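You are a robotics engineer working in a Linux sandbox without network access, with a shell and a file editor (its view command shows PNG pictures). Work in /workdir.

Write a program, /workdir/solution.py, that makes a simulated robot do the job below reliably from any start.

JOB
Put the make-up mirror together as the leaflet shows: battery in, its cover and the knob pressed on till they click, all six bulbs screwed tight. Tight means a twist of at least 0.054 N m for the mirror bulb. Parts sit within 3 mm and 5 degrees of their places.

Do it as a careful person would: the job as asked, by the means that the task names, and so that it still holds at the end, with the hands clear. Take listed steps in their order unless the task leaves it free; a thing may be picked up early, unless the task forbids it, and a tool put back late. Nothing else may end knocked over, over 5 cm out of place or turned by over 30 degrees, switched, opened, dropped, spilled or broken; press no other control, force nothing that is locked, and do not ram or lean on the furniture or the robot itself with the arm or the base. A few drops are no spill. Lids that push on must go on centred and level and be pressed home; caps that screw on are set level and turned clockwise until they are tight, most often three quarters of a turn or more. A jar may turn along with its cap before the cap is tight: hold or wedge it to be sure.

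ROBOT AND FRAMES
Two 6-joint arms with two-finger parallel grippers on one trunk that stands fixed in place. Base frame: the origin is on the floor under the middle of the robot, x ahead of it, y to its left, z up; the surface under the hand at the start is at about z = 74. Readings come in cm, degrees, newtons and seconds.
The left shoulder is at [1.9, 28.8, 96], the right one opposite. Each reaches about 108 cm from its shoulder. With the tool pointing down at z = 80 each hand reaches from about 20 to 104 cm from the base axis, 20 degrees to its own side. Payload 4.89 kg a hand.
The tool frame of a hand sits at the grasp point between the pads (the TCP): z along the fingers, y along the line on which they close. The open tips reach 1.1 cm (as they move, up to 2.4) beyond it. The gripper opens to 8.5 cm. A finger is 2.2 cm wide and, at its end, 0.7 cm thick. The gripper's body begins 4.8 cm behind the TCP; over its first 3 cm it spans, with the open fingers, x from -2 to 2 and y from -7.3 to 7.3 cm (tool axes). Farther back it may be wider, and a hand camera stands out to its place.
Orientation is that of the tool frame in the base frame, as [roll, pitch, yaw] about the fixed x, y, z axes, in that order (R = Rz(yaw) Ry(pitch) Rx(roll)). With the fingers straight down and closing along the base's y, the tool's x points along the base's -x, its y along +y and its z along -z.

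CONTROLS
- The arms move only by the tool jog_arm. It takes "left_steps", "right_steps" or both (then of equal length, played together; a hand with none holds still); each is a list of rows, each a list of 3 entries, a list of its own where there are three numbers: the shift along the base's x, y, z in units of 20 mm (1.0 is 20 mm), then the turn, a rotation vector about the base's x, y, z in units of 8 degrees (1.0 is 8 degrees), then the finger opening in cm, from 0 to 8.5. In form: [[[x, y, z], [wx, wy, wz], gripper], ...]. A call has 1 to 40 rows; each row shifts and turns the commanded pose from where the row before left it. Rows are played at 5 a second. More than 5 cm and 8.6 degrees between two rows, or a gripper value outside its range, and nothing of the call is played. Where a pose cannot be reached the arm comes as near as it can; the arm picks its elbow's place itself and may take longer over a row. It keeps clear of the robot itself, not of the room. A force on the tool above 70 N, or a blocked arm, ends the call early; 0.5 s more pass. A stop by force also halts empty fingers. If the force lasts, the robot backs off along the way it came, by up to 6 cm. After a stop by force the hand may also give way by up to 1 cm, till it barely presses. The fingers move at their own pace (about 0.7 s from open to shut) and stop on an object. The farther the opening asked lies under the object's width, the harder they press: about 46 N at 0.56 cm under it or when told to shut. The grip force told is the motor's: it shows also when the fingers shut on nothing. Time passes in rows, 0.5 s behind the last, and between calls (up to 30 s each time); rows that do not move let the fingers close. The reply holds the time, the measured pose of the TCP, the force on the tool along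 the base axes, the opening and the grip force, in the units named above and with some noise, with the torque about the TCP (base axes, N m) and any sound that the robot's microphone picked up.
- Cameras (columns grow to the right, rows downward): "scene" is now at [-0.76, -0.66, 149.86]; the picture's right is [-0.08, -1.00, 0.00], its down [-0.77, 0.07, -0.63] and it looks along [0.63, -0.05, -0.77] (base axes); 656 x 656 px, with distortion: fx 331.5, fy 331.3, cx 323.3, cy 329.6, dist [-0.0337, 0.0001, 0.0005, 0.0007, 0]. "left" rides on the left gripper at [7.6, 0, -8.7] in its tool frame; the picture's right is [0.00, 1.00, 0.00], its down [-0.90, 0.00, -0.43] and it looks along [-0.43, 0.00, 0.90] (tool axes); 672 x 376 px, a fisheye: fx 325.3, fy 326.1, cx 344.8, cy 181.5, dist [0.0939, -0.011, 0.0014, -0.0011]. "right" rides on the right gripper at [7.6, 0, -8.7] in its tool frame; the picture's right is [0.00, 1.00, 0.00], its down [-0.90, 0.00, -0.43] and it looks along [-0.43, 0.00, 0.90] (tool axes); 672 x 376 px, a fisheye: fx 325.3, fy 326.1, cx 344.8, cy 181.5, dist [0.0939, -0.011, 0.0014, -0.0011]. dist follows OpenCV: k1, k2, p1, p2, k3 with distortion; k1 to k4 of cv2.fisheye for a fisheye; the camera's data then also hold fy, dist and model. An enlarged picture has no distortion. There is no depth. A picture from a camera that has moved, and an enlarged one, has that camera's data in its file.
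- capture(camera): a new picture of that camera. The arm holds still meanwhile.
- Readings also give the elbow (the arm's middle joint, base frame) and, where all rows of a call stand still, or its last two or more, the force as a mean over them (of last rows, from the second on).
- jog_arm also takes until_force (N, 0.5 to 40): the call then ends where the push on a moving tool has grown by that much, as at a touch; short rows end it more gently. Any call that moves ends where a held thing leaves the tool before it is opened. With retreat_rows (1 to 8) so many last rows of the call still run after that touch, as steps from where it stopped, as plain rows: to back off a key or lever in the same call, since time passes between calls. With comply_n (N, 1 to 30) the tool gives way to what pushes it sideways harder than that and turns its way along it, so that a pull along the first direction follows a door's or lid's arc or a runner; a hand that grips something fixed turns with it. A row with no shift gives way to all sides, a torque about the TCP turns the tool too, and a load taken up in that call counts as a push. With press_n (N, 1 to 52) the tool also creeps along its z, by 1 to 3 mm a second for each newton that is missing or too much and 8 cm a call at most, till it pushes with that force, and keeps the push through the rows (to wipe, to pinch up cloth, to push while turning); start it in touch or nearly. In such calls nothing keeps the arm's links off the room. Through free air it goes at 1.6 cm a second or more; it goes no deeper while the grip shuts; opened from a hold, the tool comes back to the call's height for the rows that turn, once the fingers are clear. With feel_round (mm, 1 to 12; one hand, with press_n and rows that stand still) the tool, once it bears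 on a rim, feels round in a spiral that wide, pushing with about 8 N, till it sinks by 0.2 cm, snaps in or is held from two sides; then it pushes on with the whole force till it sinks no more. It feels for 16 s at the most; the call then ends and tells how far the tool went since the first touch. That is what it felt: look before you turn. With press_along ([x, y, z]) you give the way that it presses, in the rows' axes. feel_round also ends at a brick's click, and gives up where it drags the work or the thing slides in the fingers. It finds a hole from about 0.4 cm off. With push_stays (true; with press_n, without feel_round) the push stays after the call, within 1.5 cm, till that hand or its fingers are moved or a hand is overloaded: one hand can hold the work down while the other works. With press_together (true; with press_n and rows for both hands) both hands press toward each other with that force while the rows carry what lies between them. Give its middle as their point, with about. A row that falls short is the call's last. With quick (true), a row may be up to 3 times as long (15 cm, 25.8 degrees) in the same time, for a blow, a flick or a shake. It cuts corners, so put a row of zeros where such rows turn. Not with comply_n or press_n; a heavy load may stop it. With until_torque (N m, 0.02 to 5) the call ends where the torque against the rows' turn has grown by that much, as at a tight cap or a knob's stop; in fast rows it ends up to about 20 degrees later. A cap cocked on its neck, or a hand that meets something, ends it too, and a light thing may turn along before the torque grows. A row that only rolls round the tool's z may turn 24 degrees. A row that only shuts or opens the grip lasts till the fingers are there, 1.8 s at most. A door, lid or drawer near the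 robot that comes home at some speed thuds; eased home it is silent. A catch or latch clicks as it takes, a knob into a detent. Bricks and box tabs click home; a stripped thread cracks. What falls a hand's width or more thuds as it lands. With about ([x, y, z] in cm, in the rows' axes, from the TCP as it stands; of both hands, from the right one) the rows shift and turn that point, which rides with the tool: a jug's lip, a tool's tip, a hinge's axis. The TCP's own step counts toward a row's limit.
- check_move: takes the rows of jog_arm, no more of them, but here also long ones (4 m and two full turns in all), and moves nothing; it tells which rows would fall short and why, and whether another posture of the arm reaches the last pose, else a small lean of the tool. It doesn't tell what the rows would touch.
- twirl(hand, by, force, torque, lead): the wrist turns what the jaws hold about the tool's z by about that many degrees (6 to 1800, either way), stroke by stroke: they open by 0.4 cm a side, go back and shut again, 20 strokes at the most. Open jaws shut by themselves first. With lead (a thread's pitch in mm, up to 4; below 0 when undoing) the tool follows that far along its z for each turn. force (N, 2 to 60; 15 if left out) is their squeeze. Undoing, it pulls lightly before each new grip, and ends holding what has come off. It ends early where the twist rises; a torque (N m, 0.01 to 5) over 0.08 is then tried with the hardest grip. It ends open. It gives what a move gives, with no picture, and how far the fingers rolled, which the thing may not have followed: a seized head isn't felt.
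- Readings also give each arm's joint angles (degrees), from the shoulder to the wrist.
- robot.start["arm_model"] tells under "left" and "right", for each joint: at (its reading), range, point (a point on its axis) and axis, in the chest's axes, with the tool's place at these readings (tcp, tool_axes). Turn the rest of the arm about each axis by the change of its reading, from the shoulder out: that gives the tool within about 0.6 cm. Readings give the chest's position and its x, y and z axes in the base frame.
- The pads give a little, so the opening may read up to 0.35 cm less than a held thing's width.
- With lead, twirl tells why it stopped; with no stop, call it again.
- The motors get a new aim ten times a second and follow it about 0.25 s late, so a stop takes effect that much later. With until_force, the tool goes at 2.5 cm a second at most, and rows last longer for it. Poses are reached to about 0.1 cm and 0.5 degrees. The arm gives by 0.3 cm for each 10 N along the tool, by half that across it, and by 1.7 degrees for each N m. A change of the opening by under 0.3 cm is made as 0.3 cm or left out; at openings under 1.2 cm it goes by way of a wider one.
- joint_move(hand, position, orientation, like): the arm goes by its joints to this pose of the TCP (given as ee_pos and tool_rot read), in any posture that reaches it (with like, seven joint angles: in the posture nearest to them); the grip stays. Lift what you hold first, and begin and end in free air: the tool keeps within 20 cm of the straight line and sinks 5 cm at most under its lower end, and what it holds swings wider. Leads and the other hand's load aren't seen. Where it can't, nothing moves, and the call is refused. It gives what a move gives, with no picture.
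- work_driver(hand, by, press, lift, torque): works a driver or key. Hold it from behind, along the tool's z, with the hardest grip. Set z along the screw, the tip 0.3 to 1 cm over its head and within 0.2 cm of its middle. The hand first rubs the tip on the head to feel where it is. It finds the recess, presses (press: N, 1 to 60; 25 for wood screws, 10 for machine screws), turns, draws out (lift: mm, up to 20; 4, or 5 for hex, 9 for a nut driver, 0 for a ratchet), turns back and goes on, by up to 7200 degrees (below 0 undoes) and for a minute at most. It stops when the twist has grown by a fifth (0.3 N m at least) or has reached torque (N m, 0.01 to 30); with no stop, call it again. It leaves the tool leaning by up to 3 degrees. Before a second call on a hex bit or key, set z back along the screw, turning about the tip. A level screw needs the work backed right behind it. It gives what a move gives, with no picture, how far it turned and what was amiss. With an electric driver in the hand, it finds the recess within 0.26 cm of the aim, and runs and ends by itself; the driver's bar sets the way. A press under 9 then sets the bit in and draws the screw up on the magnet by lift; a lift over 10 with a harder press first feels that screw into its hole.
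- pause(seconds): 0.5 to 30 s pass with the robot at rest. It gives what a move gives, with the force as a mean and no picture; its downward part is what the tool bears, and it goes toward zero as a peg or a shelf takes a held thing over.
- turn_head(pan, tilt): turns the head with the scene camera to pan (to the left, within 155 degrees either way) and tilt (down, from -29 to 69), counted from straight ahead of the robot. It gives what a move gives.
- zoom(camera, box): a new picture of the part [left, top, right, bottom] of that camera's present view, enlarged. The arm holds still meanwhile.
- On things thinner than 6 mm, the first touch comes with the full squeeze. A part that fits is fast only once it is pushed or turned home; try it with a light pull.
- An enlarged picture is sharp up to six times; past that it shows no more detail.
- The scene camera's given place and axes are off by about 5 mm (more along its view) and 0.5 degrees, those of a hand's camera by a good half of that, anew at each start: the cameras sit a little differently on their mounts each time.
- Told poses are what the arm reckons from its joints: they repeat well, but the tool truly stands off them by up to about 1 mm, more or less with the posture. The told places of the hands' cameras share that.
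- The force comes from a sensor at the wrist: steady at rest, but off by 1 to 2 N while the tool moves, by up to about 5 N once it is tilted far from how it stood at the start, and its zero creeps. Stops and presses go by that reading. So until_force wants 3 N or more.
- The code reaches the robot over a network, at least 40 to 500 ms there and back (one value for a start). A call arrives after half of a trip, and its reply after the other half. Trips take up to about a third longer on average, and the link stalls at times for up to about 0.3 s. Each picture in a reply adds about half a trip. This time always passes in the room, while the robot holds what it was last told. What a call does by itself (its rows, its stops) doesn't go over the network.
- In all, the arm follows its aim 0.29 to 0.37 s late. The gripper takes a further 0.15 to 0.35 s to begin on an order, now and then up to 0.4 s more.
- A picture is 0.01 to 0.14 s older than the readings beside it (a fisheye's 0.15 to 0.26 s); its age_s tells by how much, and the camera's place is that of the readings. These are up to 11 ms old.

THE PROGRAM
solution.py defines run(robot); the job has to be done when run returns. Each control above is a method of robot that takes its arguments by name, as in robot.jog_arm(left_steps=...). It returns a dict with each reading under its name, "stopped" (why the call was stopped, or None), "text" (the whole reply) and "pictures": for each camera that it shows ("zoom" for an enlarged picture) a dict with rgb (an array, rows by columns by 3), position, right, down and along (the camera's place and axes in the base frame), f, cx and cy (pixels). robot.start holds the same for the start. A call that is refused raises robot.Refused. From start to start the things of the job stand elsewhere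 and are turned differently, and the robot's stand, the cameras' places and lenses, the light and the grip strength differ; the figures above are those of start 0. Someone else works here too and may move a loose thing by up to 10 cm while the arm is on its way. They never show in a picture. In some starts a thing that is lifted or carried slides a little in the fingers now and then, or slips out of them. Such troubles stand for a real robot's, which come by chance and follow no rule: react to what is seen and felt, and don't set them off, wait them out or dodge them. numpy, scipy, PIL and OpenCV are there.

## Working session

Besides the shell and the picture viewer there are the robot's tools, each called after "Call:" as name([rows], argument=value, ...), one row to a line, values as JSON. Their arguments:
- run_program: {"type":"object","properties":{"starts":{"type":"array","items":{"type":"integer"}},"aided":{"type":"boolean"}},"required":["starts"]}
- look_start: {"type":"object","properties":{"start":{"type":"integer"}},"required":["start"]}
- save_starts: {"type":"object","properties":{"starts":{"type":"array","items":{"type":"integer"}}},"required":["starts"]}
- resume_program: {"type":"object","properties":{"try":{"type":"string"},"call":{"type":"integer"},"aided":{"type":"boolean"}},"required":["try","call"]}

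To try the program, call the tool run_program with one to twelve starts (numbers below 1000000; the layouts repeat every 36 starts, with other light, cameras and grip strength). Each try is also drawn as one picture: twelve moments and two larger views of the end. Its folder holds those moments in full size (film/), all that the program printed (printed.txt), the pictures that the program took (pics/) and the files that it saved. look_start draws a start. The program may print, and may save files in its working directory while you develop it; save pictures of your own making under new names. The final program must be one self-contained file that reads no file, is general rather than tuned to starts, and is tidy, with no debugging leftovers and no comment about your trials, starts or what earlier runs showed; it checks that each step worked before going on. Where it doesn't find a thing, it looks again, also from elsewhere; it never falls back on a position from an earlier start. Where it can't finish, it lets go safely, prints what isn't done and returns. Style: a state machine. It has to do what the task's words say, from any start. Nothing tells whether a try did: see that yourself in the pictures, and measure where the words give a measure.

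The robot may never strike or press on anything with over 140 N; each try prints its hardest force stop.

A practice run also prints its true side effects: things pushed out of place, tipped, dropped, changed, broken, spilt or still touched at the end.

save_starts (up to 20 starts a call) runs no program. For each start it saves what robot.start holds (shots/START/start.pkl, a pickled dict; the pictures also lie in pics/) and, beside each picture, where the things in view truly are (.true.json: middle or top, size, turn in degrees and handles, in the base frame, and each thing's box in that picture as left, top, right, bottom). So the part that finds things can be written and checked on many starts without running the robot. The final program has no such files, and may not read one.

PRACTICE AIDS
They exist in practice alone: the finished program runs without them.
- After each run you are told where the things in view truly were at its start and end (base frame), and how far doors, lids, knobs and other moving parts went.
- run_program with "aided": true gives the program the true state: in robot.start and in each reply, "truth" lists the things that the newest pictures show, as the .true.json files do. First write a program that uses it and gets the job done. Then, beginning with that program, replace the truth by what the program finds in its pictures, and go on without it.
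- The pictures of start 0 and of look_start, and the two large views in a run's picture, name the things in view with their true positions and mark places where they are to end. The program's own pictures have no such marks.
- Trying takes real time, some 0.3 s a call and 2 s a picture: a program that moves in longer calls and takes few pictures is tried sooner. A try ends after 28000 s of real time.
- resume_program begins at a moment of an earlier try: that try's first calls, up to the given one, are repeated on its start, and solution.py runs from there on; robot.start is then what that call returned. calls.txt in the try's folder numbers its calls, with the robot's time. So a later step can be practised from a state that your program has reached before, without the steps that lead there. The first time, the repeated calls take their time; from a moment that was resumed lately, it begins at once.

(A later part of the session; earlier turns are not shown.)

Call:
run_program(starts=[72,73,75,76,78,80,81,83,85,87,89,91], aided=true)

```text
start 72: the program ran to its end; ended at 1304 s after 510 calls; force stops 0; side effects: none; picture: runs/028_start72/film.png
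truly, at the start (base frame, cm): mirror battery middle [73.4, 12.6, 75.8], turned -20.0 degrees; mirror frame middle [93.7, 23.0, 78.7], turned -135.0 degrees; battery cover middle [54.2, -5.1, 76.0], turned 63.0 degrees; dimmer knob middle [55.9, 8.2, 75.3], turned -31.0 degrees; mirror bulb middle [65.7, -3.1, 76.5], turned 74.0 degrees; mirror bulb middle [43.4, -13.9, 75.7], turned 101.0 degrees; mirror bulb middle [64.8, -18.2, 76.5], turned 159.0 degrees; mirror bulb middle [79.9, -11.0, 76.5], turned -134.0 degrees; mirror bulb middle [70.7, -28.5, 75.5], turned -7.0 degrees; mirror bulb middle [51.7, -28.6, 75.5], turned -32.0 degrees; mirror parts board middle [77.4, 6.0, 76.0], turned -135.0 degrees; mirror foot middle [79.6, 2.5, 77.4], turned -135.0 degrees
truly, at the end (base frame, cm): mirror battery middle [80.4, 7.3, 77.4], turned 45.0 degrees; mirror frame middle [93.7, 22.9, 78.7], turned -135.0 degrees; battery cover middle [71.8, 13.1, 76.0], turned 45.0 degrees; dimmer knob middle [55.8, 8.3, 75.3], turned -29.0 degrees; mirror bulb middle [65.7, -3.2, 76.5], turned 74.0 degrees; mirror bulb middle [43.4, -13.9, 75.7], turned 101.0 degrees; mirror bulb middle [64.8, -18.2, 76.5], turned 159.0 degrees; mirror bulb middle [79.9, -11.1, 76.5], turned -134.0 degrees; mirror bulb middle [70.7, -28.5, 75.5], turned -7.0 degrees; mirror bulb middle [51.7, -28.6, 75.5], turned -32.0 degrees
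DROP battery
insert_battery: the battery is no longer held
DROP cover
press_cover: the cover is no longer held
press_cover: the cover is not where it was
press_cover: the cover could not be brought into its place
press_cover: the cover could not be brought into its place
press_cover: the cover could not be brought into its place
recover: the left hand was stopped on its way: stopped in row 10 (left hand): the held thing left the tool; the commanded pose is now the measured one
recover: the cover is no longer held
press_cover: the cover could not be brought into its place
press_cover: the left hand did not get to its place
press_cover: the cover could not be brought into its place
press_cover: the cover could not be brought into its place
Not done: cover, knob, frame, bulb 3

start 73: the program ran to its end; ended at 1016 s after 431 calls; force stops 0; side effects: none; picture: runs/028_start73/film.png
truly, at the start (base frame, cm): mirror battery middle [84.8, 27.1, 75.8], turned -138.0 degrees; mirror frame middle [104.3, 33.6, 78.7], turned -135.0 degrees; battery cover middle [57.6, 5.6, 76.0], turned 140.0 degrees; dimmer knob middle [79.8, 21.4, 75.6], turned 164.0 degrees; mirror bulb middle [75.5, 8.2, 76.5], turned 101.0 degrees; mirror bulb middle [69.9, -1.9, 76.5], turned 23.0 degrees; mirror bulb middle [65.8, -4.6, 76.5], turned -54.0 degrees; mirror bulb middle [86.5, -6.5, 76.5], turned -89.0 degrees; mirror bulb middle [59.6, -11.3, 75.7], turned -82.0 degrees; mirror bulb middle [73.1, -16.3, 76.5], turned 143.0 degrees; mirror parts board middle [88.0, 16.6, 76.0], turned -135.0 degrees
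truly, at the end (base frame, cm): mirror frame middle [92.1, 11.3, 91.4], turned -135.0 degrees; battery cover middle [90.9, 18.0, 77.7], turned -135.0 degrees; dimmer knob middle [83.8, 11.0, 77.5], turned 162.0 degrees; mirror bulb middle [77.8, 3.5, 77.8], turned -132.0 degrees; mirror bulb middle [159.8, -0.2, 75.7], turned 149.0 degrees; mirror bulb middle [67.2, -7.0, 77.8], turned 105.0 degrees; mirror bulb middle [83.8, -2.5, 77.8], turned -141.0 degrees; mirror bulb middle [78.6, -7.8, 77.8], turned -22.0 degrees; mirror bulb middle [73.3, -13.1, 77.8], turned -139.0 degrees
insert_battery: the battery is no longer held
DROP battery
insert_battery: the battery is no longer held
DROP cover
press_cover: the cover is no longer held
press_cover: the cover is no longer held
survey: the left hand was stopped on its way: stopped in row 2 (left hand): the held thing left the tool; the commanded pose is now the measured one
press_cover: the left hand did not get to its place
DROP knob
press_knob: the knob is no longer held
DROP bulb
stand_bulbs: the bulb is no longer held
raise_frame: the left hand was stopped on its way: stopped in row 5 (left hand): the held thing left the tool; the commanded pose is now the measured one
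recover: the frame is no longer held
raise_frame: the frame lies differently from what was planned for
DROP socket
screw_bulbs: the bulb is no longer held
Not done: bulb 1

start 75: the program ran to its end; ended at 736 s after 397 calls; force stops 0; side effects: none; picture: runs/028_start75/film.png
truly, at the start (base frame, cm): mirror battery middle [70.9, 25.9, 75.8], turned 101.0 degrees; mirror frame middle [97.2, 40.6, 78.7], turned -135.0 degrees; battery cover middle [74.6, -22.8, 75.2], turned 129.0 degrees; dimmer knob middle [77.9, 30.8, 75.6], turned 89.0 degrees; mirror bulb middle [67.9, 12.5, 76.6], turned 153.0 degrees; mirror bulb middle [84.8, -13.8, 75.7], turned -42.0 degrees; mirror bulb middle [56.5, -4.0, 75.7], turned 171.0 degrees; mirror bulb middle [96.1, 19.7, 76.5], turned 80.0 degrees; mirror bulb middle [56.9, 12.4, 76.5], turned 32.0 degrees; mirror bulb middle [55.1, 3.3, 76.5], turned 140.0 degrees; mirror parts board middle [81.0, 23.7, 76.0], turned -135.0 degrees; mirror foot middle [83.1, 20.1, 77.4], turned -135.0 degrees
truly, at the end (base frame, cm): mirror frame middle [97.2, 40.6, 78.7], turned -135.0 degrees; battery cover middle [83.5, 25.3, 77.7], turned -134.0 degrees; dimmer knob middle [73.5, 23.8, 76.1], turned 39.0 degrees; mirror bulb middle [68.0, 12.7, 76.6], turned 97.0 degrees; mirror bulb middle [84.8, -13.8, 75.7], turned -42.0 degrees; mirror bulb middle [56.5, -4.0, 75.7], turned 171.0 degrees; mirror bulb middle [96.1, 19.7, 76.5], turned 80.0 degrees; mirror bulb middle [56.9, 12.4, 76.5], turned 32.0 degrees; mirror bulb middle [55.1, 3.3, 76.5], turned 140.0 degrees
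DROP battery
insert_battery: the battery is no longer held
DROP cover
press_cover: the cover is no longer held
press_knob: the knob is no longer held
DROP knob
press_knob: the knob is no longer held
press_knob: the knob was not found
press_knob: the knob was not found
press_knob: the knob was not found
press_knob: the knob was not found
press_knob: the knob was not found
press_knob: the knob was not found
press_knob: the knob was not found
press_knob: the knob was not found
Not done: knob, frame, bulb 3

start 76: the program ran to its end; ended at 1834 s after 686 calls; force stops 0; side effects: none; picture: runs/028_start76/film.png
truly, at the start (base frame, cm): mirror battery middle [73.6, 24.2, 75.8], turned 80.0 degrees; mirror frame middle [97.2, 33.6, 78.7], turned -135.0 degrees; battery cover middle [57.1, 6.5, 76.0], turned 147.0 degrees; dimmer knob middle [58.9, 18.3, 75.3], turned 143.0 degrees; mirror bulb middle [68.3, 1.6, 76.6], turned 180.0 degrees; mirror bulb middle [49.4, -6.0, 75.7], turned 32.0 degrees; mirror bulb middle [73.9, -11.2, 76.3], turned -106.0 degrees; mirror bulb middle [75.8, 0.8, 76.5], turned 55.0 degrees; mirror bulb middle [59.6, -15.4, 75.7], turned -51.0 degrees; mirror bulb middle [54.7, -10.8, 75.7], turned -57.0 degrees; mirror leaflet middle [96.4, -7.8, 87.3], turned -135.0 degrees; mirror parts board middle [81.0, 16.6, 76.0], turned -135.0 degrees; mirror foot middle [83.1, 13.1, 77.4], turned -135.0 degrees
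truly, at the end (base frame, cm): mirror battery middle [84.0, 17.9, 77.4], turned 45.0 degrees; mirror frame middle [97.3, 33.5, 78.7], turned -135.0 degrees; battery cover middle [60.0, -23.2, 75.2], turned 180.0 degrees; dimmer knob middle [58.8, 18.4, 75.3], turned 146.0 degrees; mirror bulb middle [68.3, 1.5, 76.6], turned -180.0 degrees; mirror bulb middle [49.4, -6.0, 75.7], turned 32.0 degrees; mirror bulb middle [74.0, -11.3, 76.3], turned -106.0 degrees; mirror bulb middle [75.9, 0.7, 76.5], turned 55.0 degrees; mirror bulb middle [59.6, -15.4, 75.7], turned -51.0 degrees; mirror bulb middle [54.7, -10.8, 75.7], turned -57.0 degrees
insert_battery: the battery is no longer held
DROP battery
insert_battery: the battery is no longer held
DROP cover
press_cover: the cover is no longer held
press_cover: the cover could not be brought into its place
press_cover: the cover could not be brought into its place
press_cover: the cover could not be brought into its place
press_cover: the cover could not be brought into its place
press_cover: the cover could not be brought into its place
press_cover: the cover could not be brought into its place
press_cover: the cover could not be brought into its place
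press_cover: the cover could not be brought into its place
press_cover: the cover could not be brought into its place
Not done: cover, knob, frame, bulb 4

start 78: the program ran to its end; ended at 1111 s after 466 calls; force stops 0; side effects: none; picture: runs/028_start78/film.png
truly, at the start (base frame, cm): mirror battery middle [32.5, 4.6, 75.8], turned -80.0 degrees; mirror frame middle [40.0, 42.5, 78.7], turned -90.0 degrees; battery cover middle [26.4, -8.4, 76.0], turned -177.0 degrees; dimmer knob middle [29.8, 36.4, 75.6], turned -20.0 degrees; mirror bulb middle [26.7, 10.0, 76.5], turned 62.0 degrees; mirror bulb middle [48.6, -5.8, 76.5], turned -7.0 degrees; mirror bulb middle [39.8, -6.0, 76.5], turned 27.0 degrees; mirror bulb middle [53.5, 3.5, 76.5], turned -13.0 degrees; mirror bulb middle [30.7, -25.9, 75.7], turned 46.0 degrees; mirror bulb middle [58.2, -17.0, 75.7], turned 56.0 degrees; mirror leaflet middle [68.6, 13.4, 87.3], turned -88.0 degrees; mirror foot middle [44.5, 18.0, 77.4], turned -90.0 degrees; mirror parts board middle [40.5, 19.0, 76.0], turned -90.0 degrees
truly, at the end (base frame, cm): mirror frame middle [40.0, 42.5, 78.7], turned -90.0 degrees; battery cover middle [41.6, 22.1, 77.7], turned -90.0 degrees; dimmer knob middle [31.5, 4.1, 75.6], turned 89.0 degrees; mirror bulb middle [26.7, 10.0, 76.5], turned 62.0 degrees; mirror bulb middle [48.7, -5.8, 76.5], turned -8.0 degrees; mirror bulb middle [39.8, -5.9, 76.5], turned 28.0 degrees; mirror bulb middle [53.6, 3.6, 76.5], turned -13.0 degrees; mirror bulb middle [30.7, -25.9, 75.7], turned 46.0 degrees; mirror bulb middle [58.2, -17.0, 75.7], turned 56.0 degrees
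DROP battery
insert_battery: the battery is no longer held
DROP cover
press_cover: the cover is no longer held
press_knob: the knob lies differently from what was planned for
DROP knob
press_knob: the knob is no longer held
press_knob: the knob was not found
press_knob: the knob was not found
press_knob: the knob was not found
press_knob: the knob was not found
press_knob: the knob is not where it was
press_knob: the knob could not be brought into its place
press_knob: the knob could not be brought into its place
press_knob: the knob could not be brought into its place
Not done: knob, frame, bulb 3

start 80: the program ran to its end; ended at 906 s after 385 calls; force stops 0; side effects: vanity bulb3 on the floor; picture: runs/028_start80/film.png
truly, at the start (base frame, cm): mirror battery middle [58.5, -0.9, 75.8], turned 76.0 degrees; mirror frame middle [93.7, 30.0, 78.7], turned -135.0 degrees; battery cover middle [47.1, -4.1, 76.0], turned -136.0 degrees; dimmer knob middle [78.1, 22.4, 75.6], turned 54.0 degrees; mirror bulb middle [62.8, 14.3, 76.5], turned -70.0 degrees; mirror bulb middle [71.9, -24.5, 75.7], turned -172.0 degrees; mirror bulb middle [61.1, -10.0, 76.3], turned 22.0 degrees; mirror bulb middle [68.5, -4.0, 76.5], turned -60.0 degrees; mirror bulb middle [78.4, -23.8, 75.7], turned 146.0 degrees; mirror bulb middle [57.9, -18.1, 76.5], turned 136.0 degrees; mirror parts board middle [77.4, 13.1, 76.0], turned -135.0 degrees; mirror foot middle [79.6, 9.5, 77.4], turned -135.0 degrees
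truly, at the end (base frame, cm): mirror frame middle [81.7, 7.5, 91.4], turned -134.0 degrees; battery cover middle [80.3, 14.5, 77.7], turned -135.0 degrees; dimmer knob middle [73.3, 7.4, 77.5], turned 43.0 degrees; mirror bulb middle [74.1, 4.2, 87.1], turned 46.0 degrees; mirror bulb middle [73.3, -6.0, 77.8], turned 174.0 degrees; mirror bulb middle [68.5, -4.0, 76.5], turned -60.0 degrees; mirror bulb middle [67.9, -11.3, 77.8], turned -64.0 degrees; mirror bulb middle [67.1, 0.0, 77.8], turned -143.0 degrees
DROP battery
insert_battery: jog_arm was refused: row 1 steps farther than a row can; nothing moved
press_cover: the left hand was stopped on its way: stopped in row 7 (left hand): the held thing left the tool; the commanded pose is now the measured one
recover: the cover is no longer held
DROP cover
press_cover: the cover is no longer held
DROP knob
press_knob: the knob is no longer held
DROP bulb
stand_bulbs: jog_arm was refused: row 1 steps farther than a row can; nothing moved
DROP socket
screw_bulbs: the bulb is no longer held
The mirror is put together.

start 81: the program ran to its end; ended at 1051 s after 439 calls; force stops 0; side effects: none; picture: runs/028_start81/film.png
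truly, at the start (base frame, cm): mirror battery middle [39.1, 19.9, 75.8], turned 153.0 degrees; mirror frame middle [50.0, 42.5, 78.7], turned -90.0 degrees; battery cover middle [69.1, -17.0, 75.7], turned -47.0 degrees; dimmer knob middle [45.4, -1.9, 75.6], turned -100.0 degrees; mirror bulb middle [46.1, 3.5, 76.5], turned -41.0 degrees; mirror bulb middle [49.9, -17.8, 75.7], turned 7.0 degrees; mirror bulb middle [56.4, -19.4, 75.7], turned 95.0 degrees; mirror bulb middle [64.3, 27.1, 76.5], turned -106.0 degrees; mirror bulb middle [74.9, -11.9, 75.7], turned 138.0 degrees; mirror bulb middle [36.7, -23.0, 75.7], turned 32.0 degrees; mirror leaflet middle [79.5, 23.5, 87.3], turned -90.0 degrees; mirror foot middle [54.5, 18.0, 77.4], turned -90.0 degrees; mirror parts board middle [50.5, 19.0, 76.0], turned -90.0 degrees
truly, at the end (base frame, cm): mirror frame middle [57.4, 18.0, 91.4], turned -89.0 degrees; battery cover middle [51.5, 22.0, 77.7], turned -90.0 degrees; dimmer knob middle [51.5, 12.0, 77.5], turned -103.0 degrees; mirror bulb middle [52.5, -5.0, 77.8], turned 86.0 degrees; mirror bulb middle [61.0, -5.0, 77.8], turned -116.0 degrees; mirror bulb middle [61.0, -12.5, 77.8], turned -91.0 degrees; mirror bulb middle [54.3, 5.5, 76.3], turned 108.0 degrees; mirror bulb middle [61.0, 2.5, 77.8], turned -20.0 degrees; mirror bulb middle [54.4, 10.3, 94.9], turned -89.0 degrees
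DROP battery
insert_battery: the battery is no longer held
DROP cover
press_cover: the cover is no longer held
DROP knob
press_knob: the knob is no longer held
DROP bulb
stand_bulbs: the bulb is no longer held
raise_frame: the frame could not be brought into its place
DROP socket
screw_bulbs: the bulb is no longer held
The mirror is put together.

start 83: the program ran to its end; ended at 2340 s after 1133 calls; force stops 0; side effects: none; picture: runs/028_start83/film.png
truly, at the start (base frame, cm): mirror battery middle [35.5, 55.6, 75.8], turned -134.0 degrees; mirror frame middle [50.0, 77.5, 78.7], turned -90.0 degrees; battery cover middle [38.3, 17.2, 75.9], turned -28.0 degrees; dimmer knob middle [43.6, 52.4, 75.6], turned -132.0 degrees; mirror bulb middle [46.8, 36.6, 76.5], turned 14.0 degrees; mirror bulb middle [46.6, 19.7, 76.5], turned -92.0 degrees; mirror bulb middle [56.5, 22.4, 76.5], turned 141.0 degrees; mirror bulb middle [65.0, 47.7, 76.5], turned -39.0 degrees; mirror bulb middle [56.0, 28.3, 76.5], turned -72.0 degrees; mirror bulb middle [44.0, 27.0, 76.5], turned -108.0 degrees; mirror parts board middle [50.5, 54.0, 76.0], turned -90.0 degrees; mirror foot middle [54.5, 53.0, 77.4], turned -90.0 degrees
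truly, at the end (base frame, cm): mirror battery middle [51.5, 57.0, 77.4], turned -90.0 degrees; mirror frame middle [50.0, 77.5, 78.7], turned -90.0 degrees; battery cover middle [49.8, 57.3, 78.6], turned 79.0 degrees; dimmer knob middle [41.5, 47.0, 75.6], turned -131.0 degrees; mirror bulb middle [46.8, 36.6, 76.5], turned 14.0 degrees; mirror bulb middle [46.6, 19.7, 76.5], turned -92.0 degrees; mirror bulb middle [56.5, 22.4, 76.5], turned 141.0 degrees; mirror bulb middle [65.0, 47.7, 76.5], turned -39.0 degrees; mirror bulb middle [56.0, 28.3, 76.5], turned -72.0 degrees; mirror bulb middle [44.0, 27.0, 76.5], turned -108.0 degrees
DROP battery
insert_battery: the battery is no longer held
DROP cover
press_cover: the cover is no longer held
Not done: cover, knob, frame, bulb 2

start 85: the program ran to its end; ended at 685 s after 323 calls; force stops 0; side effects: none; picture: runs/028_start85/film.png
truly, at the start (base frame, cm): mirror battery middle [38.4, 42.4, 75.8], turned -18.0 degrees; mirror frame middle [45.0, 82.5, 78.7], turned -90.0 degrees; battery cover middle [33.0, 34.2, 76.0], turned -15.0 degrees; dimmer knob middle [29.7, 63.2, 75.6], turned -103.0 degrees; mirror bulb middle [36.8, 55.7, 76.5], turned -39.0 degrees; mirror bulb middle [38.1, 23.5, 76.5], turned 27.0 degrees; mirror bulb middle [63.4, 29.2, 75.7], turned 163.0 degrees; mirror bulb middle [62.5, 36.3, 75.7], turned -24.0 degrees; mirror bulb middle [59.3, 19.3, 75.5], turned -91.0 degrees; mirror bulb middle [48.2, 11.2, 75.5], turned 179.0 degrees; mirror foot middle [49.5, 58.0, 77.4], turned -90.0 degrees; mirror parts board middle [45.5, 59.0, 76.0], turned -90.0 degrees; mirror leaflet middle [74.9, 68.8, 87.3], turned -90.0 degrees
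truly, at the end (base frame, cm): mirror frame middle [45.0, 82.5, 78.7], turned -90.0 degrees; battery cover middle [46.5, 62.0, 77.7], turned 90.0 degrees; dimmer knob middle [37.4, 44.1, 76.1], turned -159.0 degrees; mirror bulb middle [37.6, 55.5, 76.5], turned -11.0 degrees; mirror bulb middle [38.1, 24.2, 76.5], turned 93.0 degrees; mirror bulb middle [63.4, 29.2, 75.7], turned 163.0 degrees; mirror bulb middle [62.5, 36.1, 75.7], turned -76.0 degrees; mirror bulb middle [59.3, 19.3, 75.5], turned -91.0 degrees; mirror bulb middle [48.2, 11.2, 75.5], turned 179.0 degrees
DROP battery
insert_battery: the battery is no longer held
DROP cover
press_cover: the cover is no longer held
DROP knob
press_knob: the knob is no longer held
press_knob: the knob could not be brought into its place
recover: the knob could not be brought into its place
recover: the knob could not be brought into its place
recover: the knob could not be brought into its place
recover: the knob had to be set down
press_knob: the knob is not where it was
press_knob: the knob is not where it was
press_knob: the knob could not be brought into its place
press_knob: the knob is not where it was
Not done: knob, frame, bulb 4

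start 87: the program ran to its end; ended at 2434 s after 1158 calls; force stops 0; side effects: none; picture: runs/028_start87/film.png
truly, at the start (base frame, cm): mirror battery middle [79.8, 27.0, 75.8], turned 54.0 degrees; mirror frame middle [104.3, 33.6, 78.7], turned -135.0 degrees; battery cover middle [73.3, -22.9, 75.2], turned -33.0 degrees; dimmer knob middle [84.4, 21.3, 75.6], turned 85.0 degrees; mirror bulb middle [85.3, 31.6, 76.5], turned 65.0 degrees; mirror bulb middle [52.7, -9.5, 75.5], turned -14.0 degrees; mirror bulb middle [61.6, -23.0, 75.7], turned -129.0 degrees; mirror bulb middle [88.5, -6.9, 75.7], turned -115.0 degrees; mirror bulb middle [72.4, -9.2, 76.5], turned -153.0 degrees; mirror bulb middle [63.2, -11.9, 75.7], turned 130.0 degrees; mirror parts board middle [88.0, 16.6, 76.0], turned -135.0 degrees; mirror foot middle [90.2, 13.1, 77.4], turned -135.0 degrees
truly, at the end (base frame, cm): mirror battery middle [90.9, 18.0, 77.5], turned 45.0 degrees; mirror frame middle [104.3, 33.6, 78.7], turned -135.0 degrees; battery cover middle [91.8, 15.6, 78.9], turned 33.0 degrees; dimmer knob middle [82.4, 23.7, 75.6], turned 77.0 degrees; mirror bulb middle [85.3, 31.6, 76.5], turned 65.0 degrees; mirror bulb middle [52.7, -9.5, 75.5], turned -14.0 degrees; mirror bulb middle [61.6, -23.0, 75.7], turned -129.0 degrees; mirror bulb middle [88.5, -6.9, 75.7], turned -115.0 degrees; mirror bulb middle [72.4, -9.2, 76.5], turned -153.0 degrees; mirror bulb middle [63.2, -11.9, 75.7], turned 130.0 degrees
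DROP battery
insert_battery: the battery is no longer held
DROP cover
press_cover: the cover is no longer held
press_cover: the cover was not found
Not done: cover, knob, frame, bulb 4

start 89: the program ran to its end; ended at 615 s after 343 calls; force stops 0; side effects: none; picture: runs/028_start89/film.png
truly, at the start (base frame, cm): mirror battery middle [31.4, 10.0, 75.8], turned -106.0 degrees; mirror frame middle [40.0, 42.5, 78.7], turned -90.0 degrees; battery cover middle [35.2, -7.4, 76.0], turned -159.0 degrees; dimmer knob middle [28.1, 17.6, 75.6], turned -147.0 degrees; mirror bulb middle [41.0, 5.0, 76.5], turned 27.0 degrees; mirror bulb middle [58.9, -7.2, 75.7], turned 45.0 degrees; mirror bulb middle [36.2, -18.9, 75.7], turned -130.0 degrees; mirror bulb middle [54.6, 0.4, 76.5], turned 163.0 degrees; mirror bulb middle [48.9, -19.0, 75.5], turned -66.0 degrees; mirror bulb middle [29.0, -28.3, 75.5], turned 120.0 degrees; mirror leaflet middle [69.2, 28.1, 87.3], turned -87.0 degrees; mirror foot middle [44.5, 18.0, 77.4], turned -90.0 degrees; mirror parts board middle [40.5, 19.0, 76.0], turned -90.0 degrees
truly, at the end (base frame, cm): mirror frame middle [40.0, 42.5, 78.7], turned -90.0 degrees; battery cover middle [41.5, 21.9, 77.7], turned -90.0 degrees; dimmer knob middle [41.6, 16.0, 77.7], turned 69.0 degrees; mirror bulb middle [41.0, 5.7, 76.5], turned 94.0 degrees; mirror bulb middle [58.9, -7.2, 75.7], turned 45.0 degrees; mirror bulb middle [36.2, -18.9, 75.7], turned -130.0 degrees; mirror bulb middle [54.5, 1.1, 76.5], turned 98.0 degrees; mirror bulb middle [48.9, -19.0, 75.5], turned -66.0 degrees; mirror bulb middle [29.0, -28.3, 75.5], turned 120.0 degrees
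DROP battery
insert_battery: the battery is no longer held
DROP cover
press_cover: the cover is no longer held
DROP knob
press_knob: the knob is no longer held
press_knob: the knob is not where it was
press_knob: the knob lies differently from what was planned for
press_knob: the knob is not where it was
press_knob: the knob is not where it was
press_knob: the knob did not click
press_knob: the knob was not found
press_knob: the knob was not found
press_knob: the knob was not found
press_knob: the knob was not found
Not done: knob, frame, bulb 4

start 91: the program ran to its end; ended at 2038 s after 1153 calls; force stops 0; side effects: none; picture: runs/028_start91/film.png
truly, at the start (base frame, cm): mirror battery middle [80.4, 16.7, 75.8], turned -82.0 degrees; mirror frame middle [97.2, 19.4, 78.7], turned -135.0 degrees; battery cover middle [47.1, -18.1, 75.8], turned -11.0 degrees; dimmer knob middle [74.2, 5.0, 75.6], turned -178.0 degrees; mirror bulb middle [62.7, 7.5, 76.5], turned 56.0 degrees; mirror bulb middle [60.9, -35.3, 75.5], turned -164.0 degrees; mirror bulb middle [62.6, -19.2, 76.5], turned -113.0 degrees; mirror bulb middle [94.7, -4.1, 76.5], turned 143.0 degrees; mirror bulb middle [56.0, -7.3, 76.5], turned 113.0 degrees; mirror bulb middle [58.7, -24.9, 76.5], turned 69.0 degrees; mirror parts board middle [81.0, 2.5, 76.0], turned -135.0 degrees
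truly, at the end (base frame, cm): mirror battery middle [83.9, 3.9, 77.4], turned -135.0 degrees; mirror frame middle [97.2, 19.4, 78.7], turned -135.0 degrees; battery cover middle [85.1, 1.7, 78.6], turned 31.0 degrees; dimmer knob middle [75.3, 9.5, 75.6], turned -168.0 degrees; mirror bulb middle [62.7, 7.5, 76.5], turned 56.0 degrees; mirror bulb middle [60.9, -35.3, 75.5], turned -164.0 degrees; mirror bulb middle [62.6, -19.2, 76.5], turned -113.0 degrees; mirror bulb middle [80.3, 14.6, 76.5], turned 135.0 degrees; mirror bulb middle [56.0, -7.3, 76.5], turned 113.0 degrees; mirror bulb middle [58.7, -24.9, 76.5], turned 69.0 degrees
DROP battery
insert_battery: the battery is no longer held
insert_battery: the battery lies differently from what was planned for
DROP cover
press_cover: the cover is no longer held
Not done: cover, knob, frame, bulb 1
```

```bash
cd /workdir; for s in 73 75 76 80; do echo == $s; grep -n -B6 -A3 "no longer held\|left the tool" runs/028_start$s/notes.txt | cut -c1-230 | head -60; done
```

```text
== 73
41-81 c38 recognise battery 0.87 [84.64 27.27 75.80]@42 |bat err [-0.16 0.17 0.00] tilt 0/0 #14
42-81 c38 things |foo err [0.01 0.08 -0.00] tilt 0/0 |fra err [0.02 0.10 -0.00] tilt 0/0 |lea err [0.07 0.55 0.00] tilt 0/0 |bul err [-0.07 0.15 -0.08] tilt 90/88 |bul err [-0.09 0.17 -0.07] tilt 90/91 |bul err [-0.01 0.13 -0.08] 
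43-81 c38 take battery left 0.30 0.00 1.00 -20.00 seat
44-93 c42 TEXT 3.11 times; it has an f, cx and cy of its own
45-93 c42 again battery 0.85 [0.20 -0.03 0.00 0.00 0.00 0.03] |bat err [0.03 0.14 0.00] tilt 0/0 #15
46-101 c45 gripped battery 3.20 43.50 [-0.10 -0.10 0.30]
47:101 c46 TEXT stopped in row 7 (left hand): the held thing left the tool; the commanded pose is now the measured one
48:103 c46 stopped stopped in row 7 (left hand): the held thing left the tool; the commanded pose is now the measured one
49:103 c46 SETBACK insert_battery the battery is no longer held
50-111 c49 TEXT taken
51-111 c49 survey [-6.15 -13.66] #16
52-111 c50 TEXT 6.60 times; it has an f, cx and cy of its own
53-111 c50 recognise battery 0.92 [84.68 27.16 75.80]@43 |bat err [-0.12 0.16 0.00] tilt 0/0 #17
54-111 c50 take battery left 0.30 0.00 1.00 -20.00 seat
55-121 c54 TEXT 3.13 times; it has an f, cx and cy of its own
56-121 c54 again battery 0.84 [0.12 0.03 0.00 0.00 0.00 0.80] |bat err [0.00 0.18 0.00] tilt 0/0 #18
57-130 c58 gripped battery 3.20 44.00 [0.10 -0.10 0.90]
58-136 c60 DROP battery
59:139 c62 SETBACK insert_battery the battery is no longer held
60-146 c65 TEXT taken
61-146 c65 survey [-4.32 -2.87] #19
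62-146 c66 TEXT 6.26 times; it has an f, cx and cy of its own
--
75-183 c84 placed battery 0.87 0.20 [-0.10 -0.09 0.15 -0.88 0.68 -0.24] |bat err [-0.02 0.11 0.25] tilt 2/1 #24
76-183 c84 take cover left 0.61 0.00 1.00 -20.00 seat
77-190 c87 TEXT 3.04 times; it has an f, cx and cy of its own
78-190 c87 again cover 0.82 [0.17 -0.08 0.00 0.00 0.00 0.02] |cov err [0.14 0.05 0.05] tilt 0/0 #25
79-198 c90 gripped cover 4.65 43.80 [0.20 -0.10 0.40]
80-204 c92 DROP cover
81:208 c94 SETBACK press_cover the cover is no longer held
82-215 c97 TEXT taken
83-215 c97 survey [-3.30 -5.46] #26
84-215 c98 TEXT 6.06 times; it has an f, cx and cy of its own
--
102-232 c110 TEXT 6.13 times; it has an f, cx and cy of its own
103-232 c110 recognise cover 0.65 [89.46 18.86 78.24]@54 |cov err [-0.04 0.16 -0.56] tilt 38/6 #36
104-232 c110 take cover left 2.37 1.10 1.00 -20.00 seat
105-242 c114 TEXT 3.11 times; it has an f, cx and cy of its own
106-242 c114 again cover 0.48 [0.10 -0.22 0.49 -6.15 -2.69 0.47] |cov err [0.05 -0.06 -0.07] tilt 38/3 #37
107-250 c117 gripped cover 0.00 26.40 [-6.40 3.10 45.70]
108:250 c117 SETBACK press_cover the cover is no longer held
109:250 c118 TEXT stopped in row 2 (left hand): the held thing left the tool; the commanded pose is now the measured one
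110:251 c118 stopped stopped in row 2 (left hand): the held thing left the tool; the commanded pose is now the measured one
111:251 c118 SETBACK survey the left hand was stopped on its way: stopped in row 2 (left hand): the held thing left the tool; the commanded pose is now the measured one
112-259 c121 TEXT taken
113-259 c121 survey [-3.43 -4.18] #38
114-259 c122 TEXT 6.17 times; it has an f, cx and cy of its own
--
181-440 c205 press 32 [0.03 -0.01 -0.11 0.14 -0.28 0.27] [-9.10 2.40 32.90] ['heard: snap']
182-443 c207 take knob left 0.17 0.00 1.00 -20.00 seat
183-451 c210 TEXT 3.05 times; it has an f, cx and cy of its own
184-451 c210 again knob 0.77 [0.17 -0.17 0.00 0.00 0.00 -0.00] |kno err [0.11 0.01 0.05] tilt 0/0 #56
185-459 c213 gripped knob 2.55 44.30 [-0.10 0.40 0.60]
186-465 c215 DROP knob
187:468 c217 SETBACK press_knob the knob is no longer held
188-479 c220 TEXT taken
189-479 c220 survey [1.59 -4.34] #57
190-479 c221 TEXT 6.33 times; it has an f, cx and cy of its own
--
206-536 c246 press 23 [0.00 -0.00 -0.17 0.30 0.09 0.08] [-4.90 2.90 22.70] ['heard: snap']
== 75
62-99 c52 things |fra err [-0.02 0.15 -0.00] tilt 0/0 |lea err [-0.07 0.32 0.00] tilt 0/0 |bat err [-0.13 0.15 0.00] tilt 0/0 |bul err [-0.06 -0.02 -0.02] tilt 90/87 |bul err [-0.07 0.02 0.00] tilt 95/97 |bul err [-0.05 0.02 0.01]
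63-99 c52 take battery left 0.24 0.00 1.00 -20.00 seat
64-110 c56 TEXT 2.99 times; it has an f, cx and cy of its own
65-110 c56 again battery 0.83 [0.12 -0.02 0.00 0.00 0.00 -0.33] |bat err [-0.01 0.13 0.00] tilt 0/0 #25
66-122 c62 gripped battery 3.21 44.90 [0.00 -0.20 0.00]
67-128 c64 DROP battery
68:131 c66 SETBACK insert_battery the battery is no longer held
69-138 c69 TEXT taken
70-138 c69 survey [-5.53 -3.17] #26
71-138 c70 TEXT 6.19 times; it has an f, cx and cy of its own
--
114-221 c109 placed battery 0.90 0.12 [-0.03 -0.10 0.05 -1.93 1.26 2.37] |bat err [-0.07 0.08 0.25] tilt 1/2 #45
115-221 c109 take cover left 1.01 0.40 1.00 -20.00 seat
116-229 c112 TEXT 2.96 times; it has an f, cx and cy of its own
117-229 c112 again cover 0.72 [0.11 -0.06 0.00 0.00 0.00 -0.13] |cov err [0.11 0.08 0.05] tilt 0/0 #46
118-237 c115 gripped cover 4.68 44.70 [-0.30 0.60 -0.20]
119-244 c117 DROP cover
120:248 c119 SETBACK press_cover the cover is no longer held
121-255 c122 TEXT taken
122-255 c122 survey [-3.73 -3.68] #47
123-255 c123 TEXT 6.12 times; it has an f, cx and cy of its own
--
140-300 c143 press 14 [0.07 -0.00 0.03 0.14 -0.14 -0.18] [-3.10 0.90 14.10] []
141-302 c144 press 23 [0.02 0.01 -0.07 0.22 -0.21 -0.28] [-6.30 1.90 22.60] ['heard: snap']
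142-305 c146 take knob left 0.09 0.00 1.00 -20.00 seat
143-312 c149 TEXT 2.92 times; it has an f, cx and cy of its own
144-312 c149 again knob 0.82 [0.22 -0.12 0.00 0.00 0.00 0.00] |kno err [0.10 0.04 0.05] tilt 0/0 #53
145-320 c152 gripped knob 0.00 36.00 [-0.20 0.60 0.50]
146:320 c152 SETBACK press_knob the knob is no longer held
147-330 c155 TEXT taken
148-330 c155 survey [-3.96 -11.12] #54
149-330 c156 TEXT 6.27 times; it has an f, cx and cy of its own
150-330 c156 recognise knob 0.77 [69.51 25.41 75.65]@0 |kno err [-0.09 0.01 0.05] tilt 0/0 #55
151-330 c156 take knob left 0.16 0.00 1.00 -20.00 seat
152-342 c160 TEXT 2.92 times; it has an f, cx and cy of its own
153-342 c160 again knob 0.83 [0.19 0.03 0.00 0.00 0.00 0.00] |kno err [0.09 0.04 0.05] tilt 0/0 #56
154-350 c163 gripped knob 2.60 44.70 [0.10 0.50 0.40]
155-355 c165 DROP knob
156:359 c167 SETBACK press_knob the knob is no longer held
157-368 c170 TEXT taken
158-368 c170 survey [5.76 -3.92] #57
159-368 c171 TEXT 6.48 times; it has an f, cx and cy of its own
== 76
35-69 c33 recognise cover 0.81 [57.06 6.44 76.05]@148 |cov err [-0.04 -0.06 0.05] tilt 0/0 #11
36-69 c33 things |foo err [0.10 -0.05 -0.00] tilt 0/0 |fra err [0.09 -0.02 -0.00] tilt 0/0 |lea err [0.29 0.30 0.00] tilt 0/0 |bat err [-0.02 0.02 0.00] tilt 0/0 |bul err [0.08 -0.01 0.02] tilt 96/97 |bul err [0.10 -0.12 -0.15] ti
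37-69 c33 take battery left 0.21 0.00 1.00 -20.00 seat
38-79 c37 TEXT 2.96 times; it has an f, cx and cy of its own
39-79 c37 again battery 0.87 [0.11 0.05 0.00 0.00 0.00 -0.47] |bat err [0.09 0.07 0.00] tilt 0/0 #12
40-86 c40 gripped battery 3.20 49.10 [-0.40 0.00 1.30]
41:86 c41 TEXT stopped in row 7 (left hand): the held thing left the tool; the commanded pose is now the measured one
42:88 c41 stopped stopped in row 7 (left hand): the held thing left the tool; the commanded pose is now the measured one
43:88 c41 SETBACK insert_battery the battery is no longer held
44-94 c44 TEXT taken
45-94 c44 survey [-1.25 -14.68] #13
46-94 c45 TEXT 6.48 times; it has an f, cx and cy of its own
47-94 c45 recognise battery 0.92 [73.58 24.16 75.80]@81 |bat err [-0.02 0.06 0.00] tilt 0/0 #14
48-94 c45 take battery left 0.21 0.00 1.00 -20.00 seat
49-108 c49 TEXT 2.97 times; it has an f, cx and cy of its own
50-108 c49 again battery 0.86 [0.15 -0.10 0.00 0.00 0.00 -0.34] |bat err [0.13 -0.03 0.00] tilt 0/0 #15
51-116 c52 gripped battery 3.20 48.90 [-0.40 -0.30 0.60]
52-121 c54 DROP battery
53:125 c56 SETBACK insert_battery the battery is no longer held
54-137 c60 TEXT taken
55-137 c60 survey [-4.16 -3.17] #16
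56-137 c61 TEXT 6.12 times; it has an f, cx and cy of its own
--
69-169 c76 placed battery 0.88 0.33 [-0.14 -0.14 0.27 -1.41 0.53 -0.09] |bat err [0.01 -0.05 0.17] tilt 1/1 #21
70-169 c76 take cover left 0.37 0.00 1.00 -20.00 seat
71-175 c79 TEXT 2.89 times; it has an f, cx and cy of its own
72-175 c79 again cover 0.86 [0.22 0.06 0.00 0.00 0.00 0.04] |cov err [0.18 0.00 0.05] tilt 0/0 #22
73-184 c83 gripped cover 4.64 48.20 [-0.50 -0.40 0.20]
74-190 c85 DROP cover
75:194 c87 SETBACK press_cover the cover is no longer held
76-200 c90 TEXT taken
77-200 c90 survey [-4.34 -5.22] #23
78-200 c91 TEXT 6.42 times; it has an f, cx and cy of its own
== 80
62-136 c69 TEXT 2.71 times; it has an f, cx and cy of its own
63-136 c69 placed battery 0.90 0.28 [0.12 0.12 0.22 0.12 -0.04 0.10] |bat err [0.07 0.03 0.22] tilt 0/0 #18
64-136 c69 take cover left 0.32 0.00 1.00 -20.00 seat
65-142 c72 TEXT 2.98 times; it has an f, cx and cy of its own
66-142 c72 again cover 0.82 [0.13 -0.04 0.00 0.00 0.00 0.10] |cov err [-0.06 -0.03 0.05] tilt 0/0 #19
67-149 c75 gripped cover 4.68 49.30 [0.20 0.00 0.00]
68:151 c77 TEXT stopped in row 7 (left hand): the held thing left the tool; the commanded pose is now the measured one
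69:153 c77 stopped stopped in row 7 (left hand): the held thing left the tool; the commanded pose is now the measured one
70:153 c77 SETBACK press_cover the left hand was stopped on its way: stopped in row 7 (left hand): the held thing left the tool; the commanded pose is now the measured one
71:153 c77 SETBACK recover the cover is no longer held
72-165 c81 TEXT taken
73-165 c81 survey [22.99 -7.87] #20
74-165 c82 TEXT 6.41 times; it has an f, cx and cy of its own
75-165 c82 recognise cover 0.89 [49.14 -3.76 76.05]@49 |cov err [-0.16 0.04 0.05] tilt 0/0 #21
76-165 c82 take cover left 0.30 0.00 1.00 -20.00 seat
77-174 c86 TEXT 2.98 times; it has an f, cx and cy of its own
78-174 c86 again cover 0.86 [0.12 0.02 0.00 0.00 0.00 -0.02] |cov err [-0.04 0.06 0.05] tilt 0/0 #22
79-181 c89 gripped cover 4.64 48.60 [0.00 0.10 0.00]
80-187 c91 DROP cover
81:190 c93 SETBACK press_cover the cover is no longer held
82-197 c96 TEXT taken
83-197 c96 survey [-4.00 -3.39] #23
84-197 c97 TEXT 6.20 times; it has an f, cx and cy of its own
--
102-246 c120 press 23 [0.05 -0.03 -0.07 0.28 0.00 -0.05] [-6.20 2.10 22.80] ['heard: snap']
103-248 c122 take knob left 0.09 0.00 1.00 -20.00 seat
104-256 c125 TEXT 2.96 times; it has an f, cx and cy of its own
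105-256 c125 again knob 0.79 [0.25 -0.00 0.00 0.00 0.00 -0.00] |kno err [0.09 0.06 0.05] tilt 0/0 #29
106-264 c129 gripped knob 2.56 49.40 [-0.20 0.10 0.30]
107-269 c131 DROP knob
108:272 c133 SETBACK press_knob the knob is no longer held
109-280 c136 TEXT taken
110-280 c136 survey [4.93 -5.67] #30
111-280 c137 TEXT 6.26 times; it has an f, cx and cy of its own
--
215-612 c274 take bulb left 0.00 0.00 1.00 -20.00 ('ring', 4)
216-627 c279 TEXT 2.71 times; it has an f, cx and cy of its own
217-627 c279 again bulb 0.84 [-0.03 -0.11 0.00 -0.04 -0.20 -0.00] |bul err [-0.08 -0.04 -0.02] tilt 0/0 #61
218-633 c282 gripped bulb 3.32 18.30 [-0.10 0.20 0.70]
219-636 c283 stroke 1 -1.00 285.00 330.00
220-649 c285 DROP socket
221:652 c287 SETBACK screw_bulbs the bulb is no longer held
222-661 c290 TEXT taken
223-661 c290 survey [7.40 -4.08] #62
224-661 c291 TEXT 6.10 times; it has an f, cx and cy of its own
```

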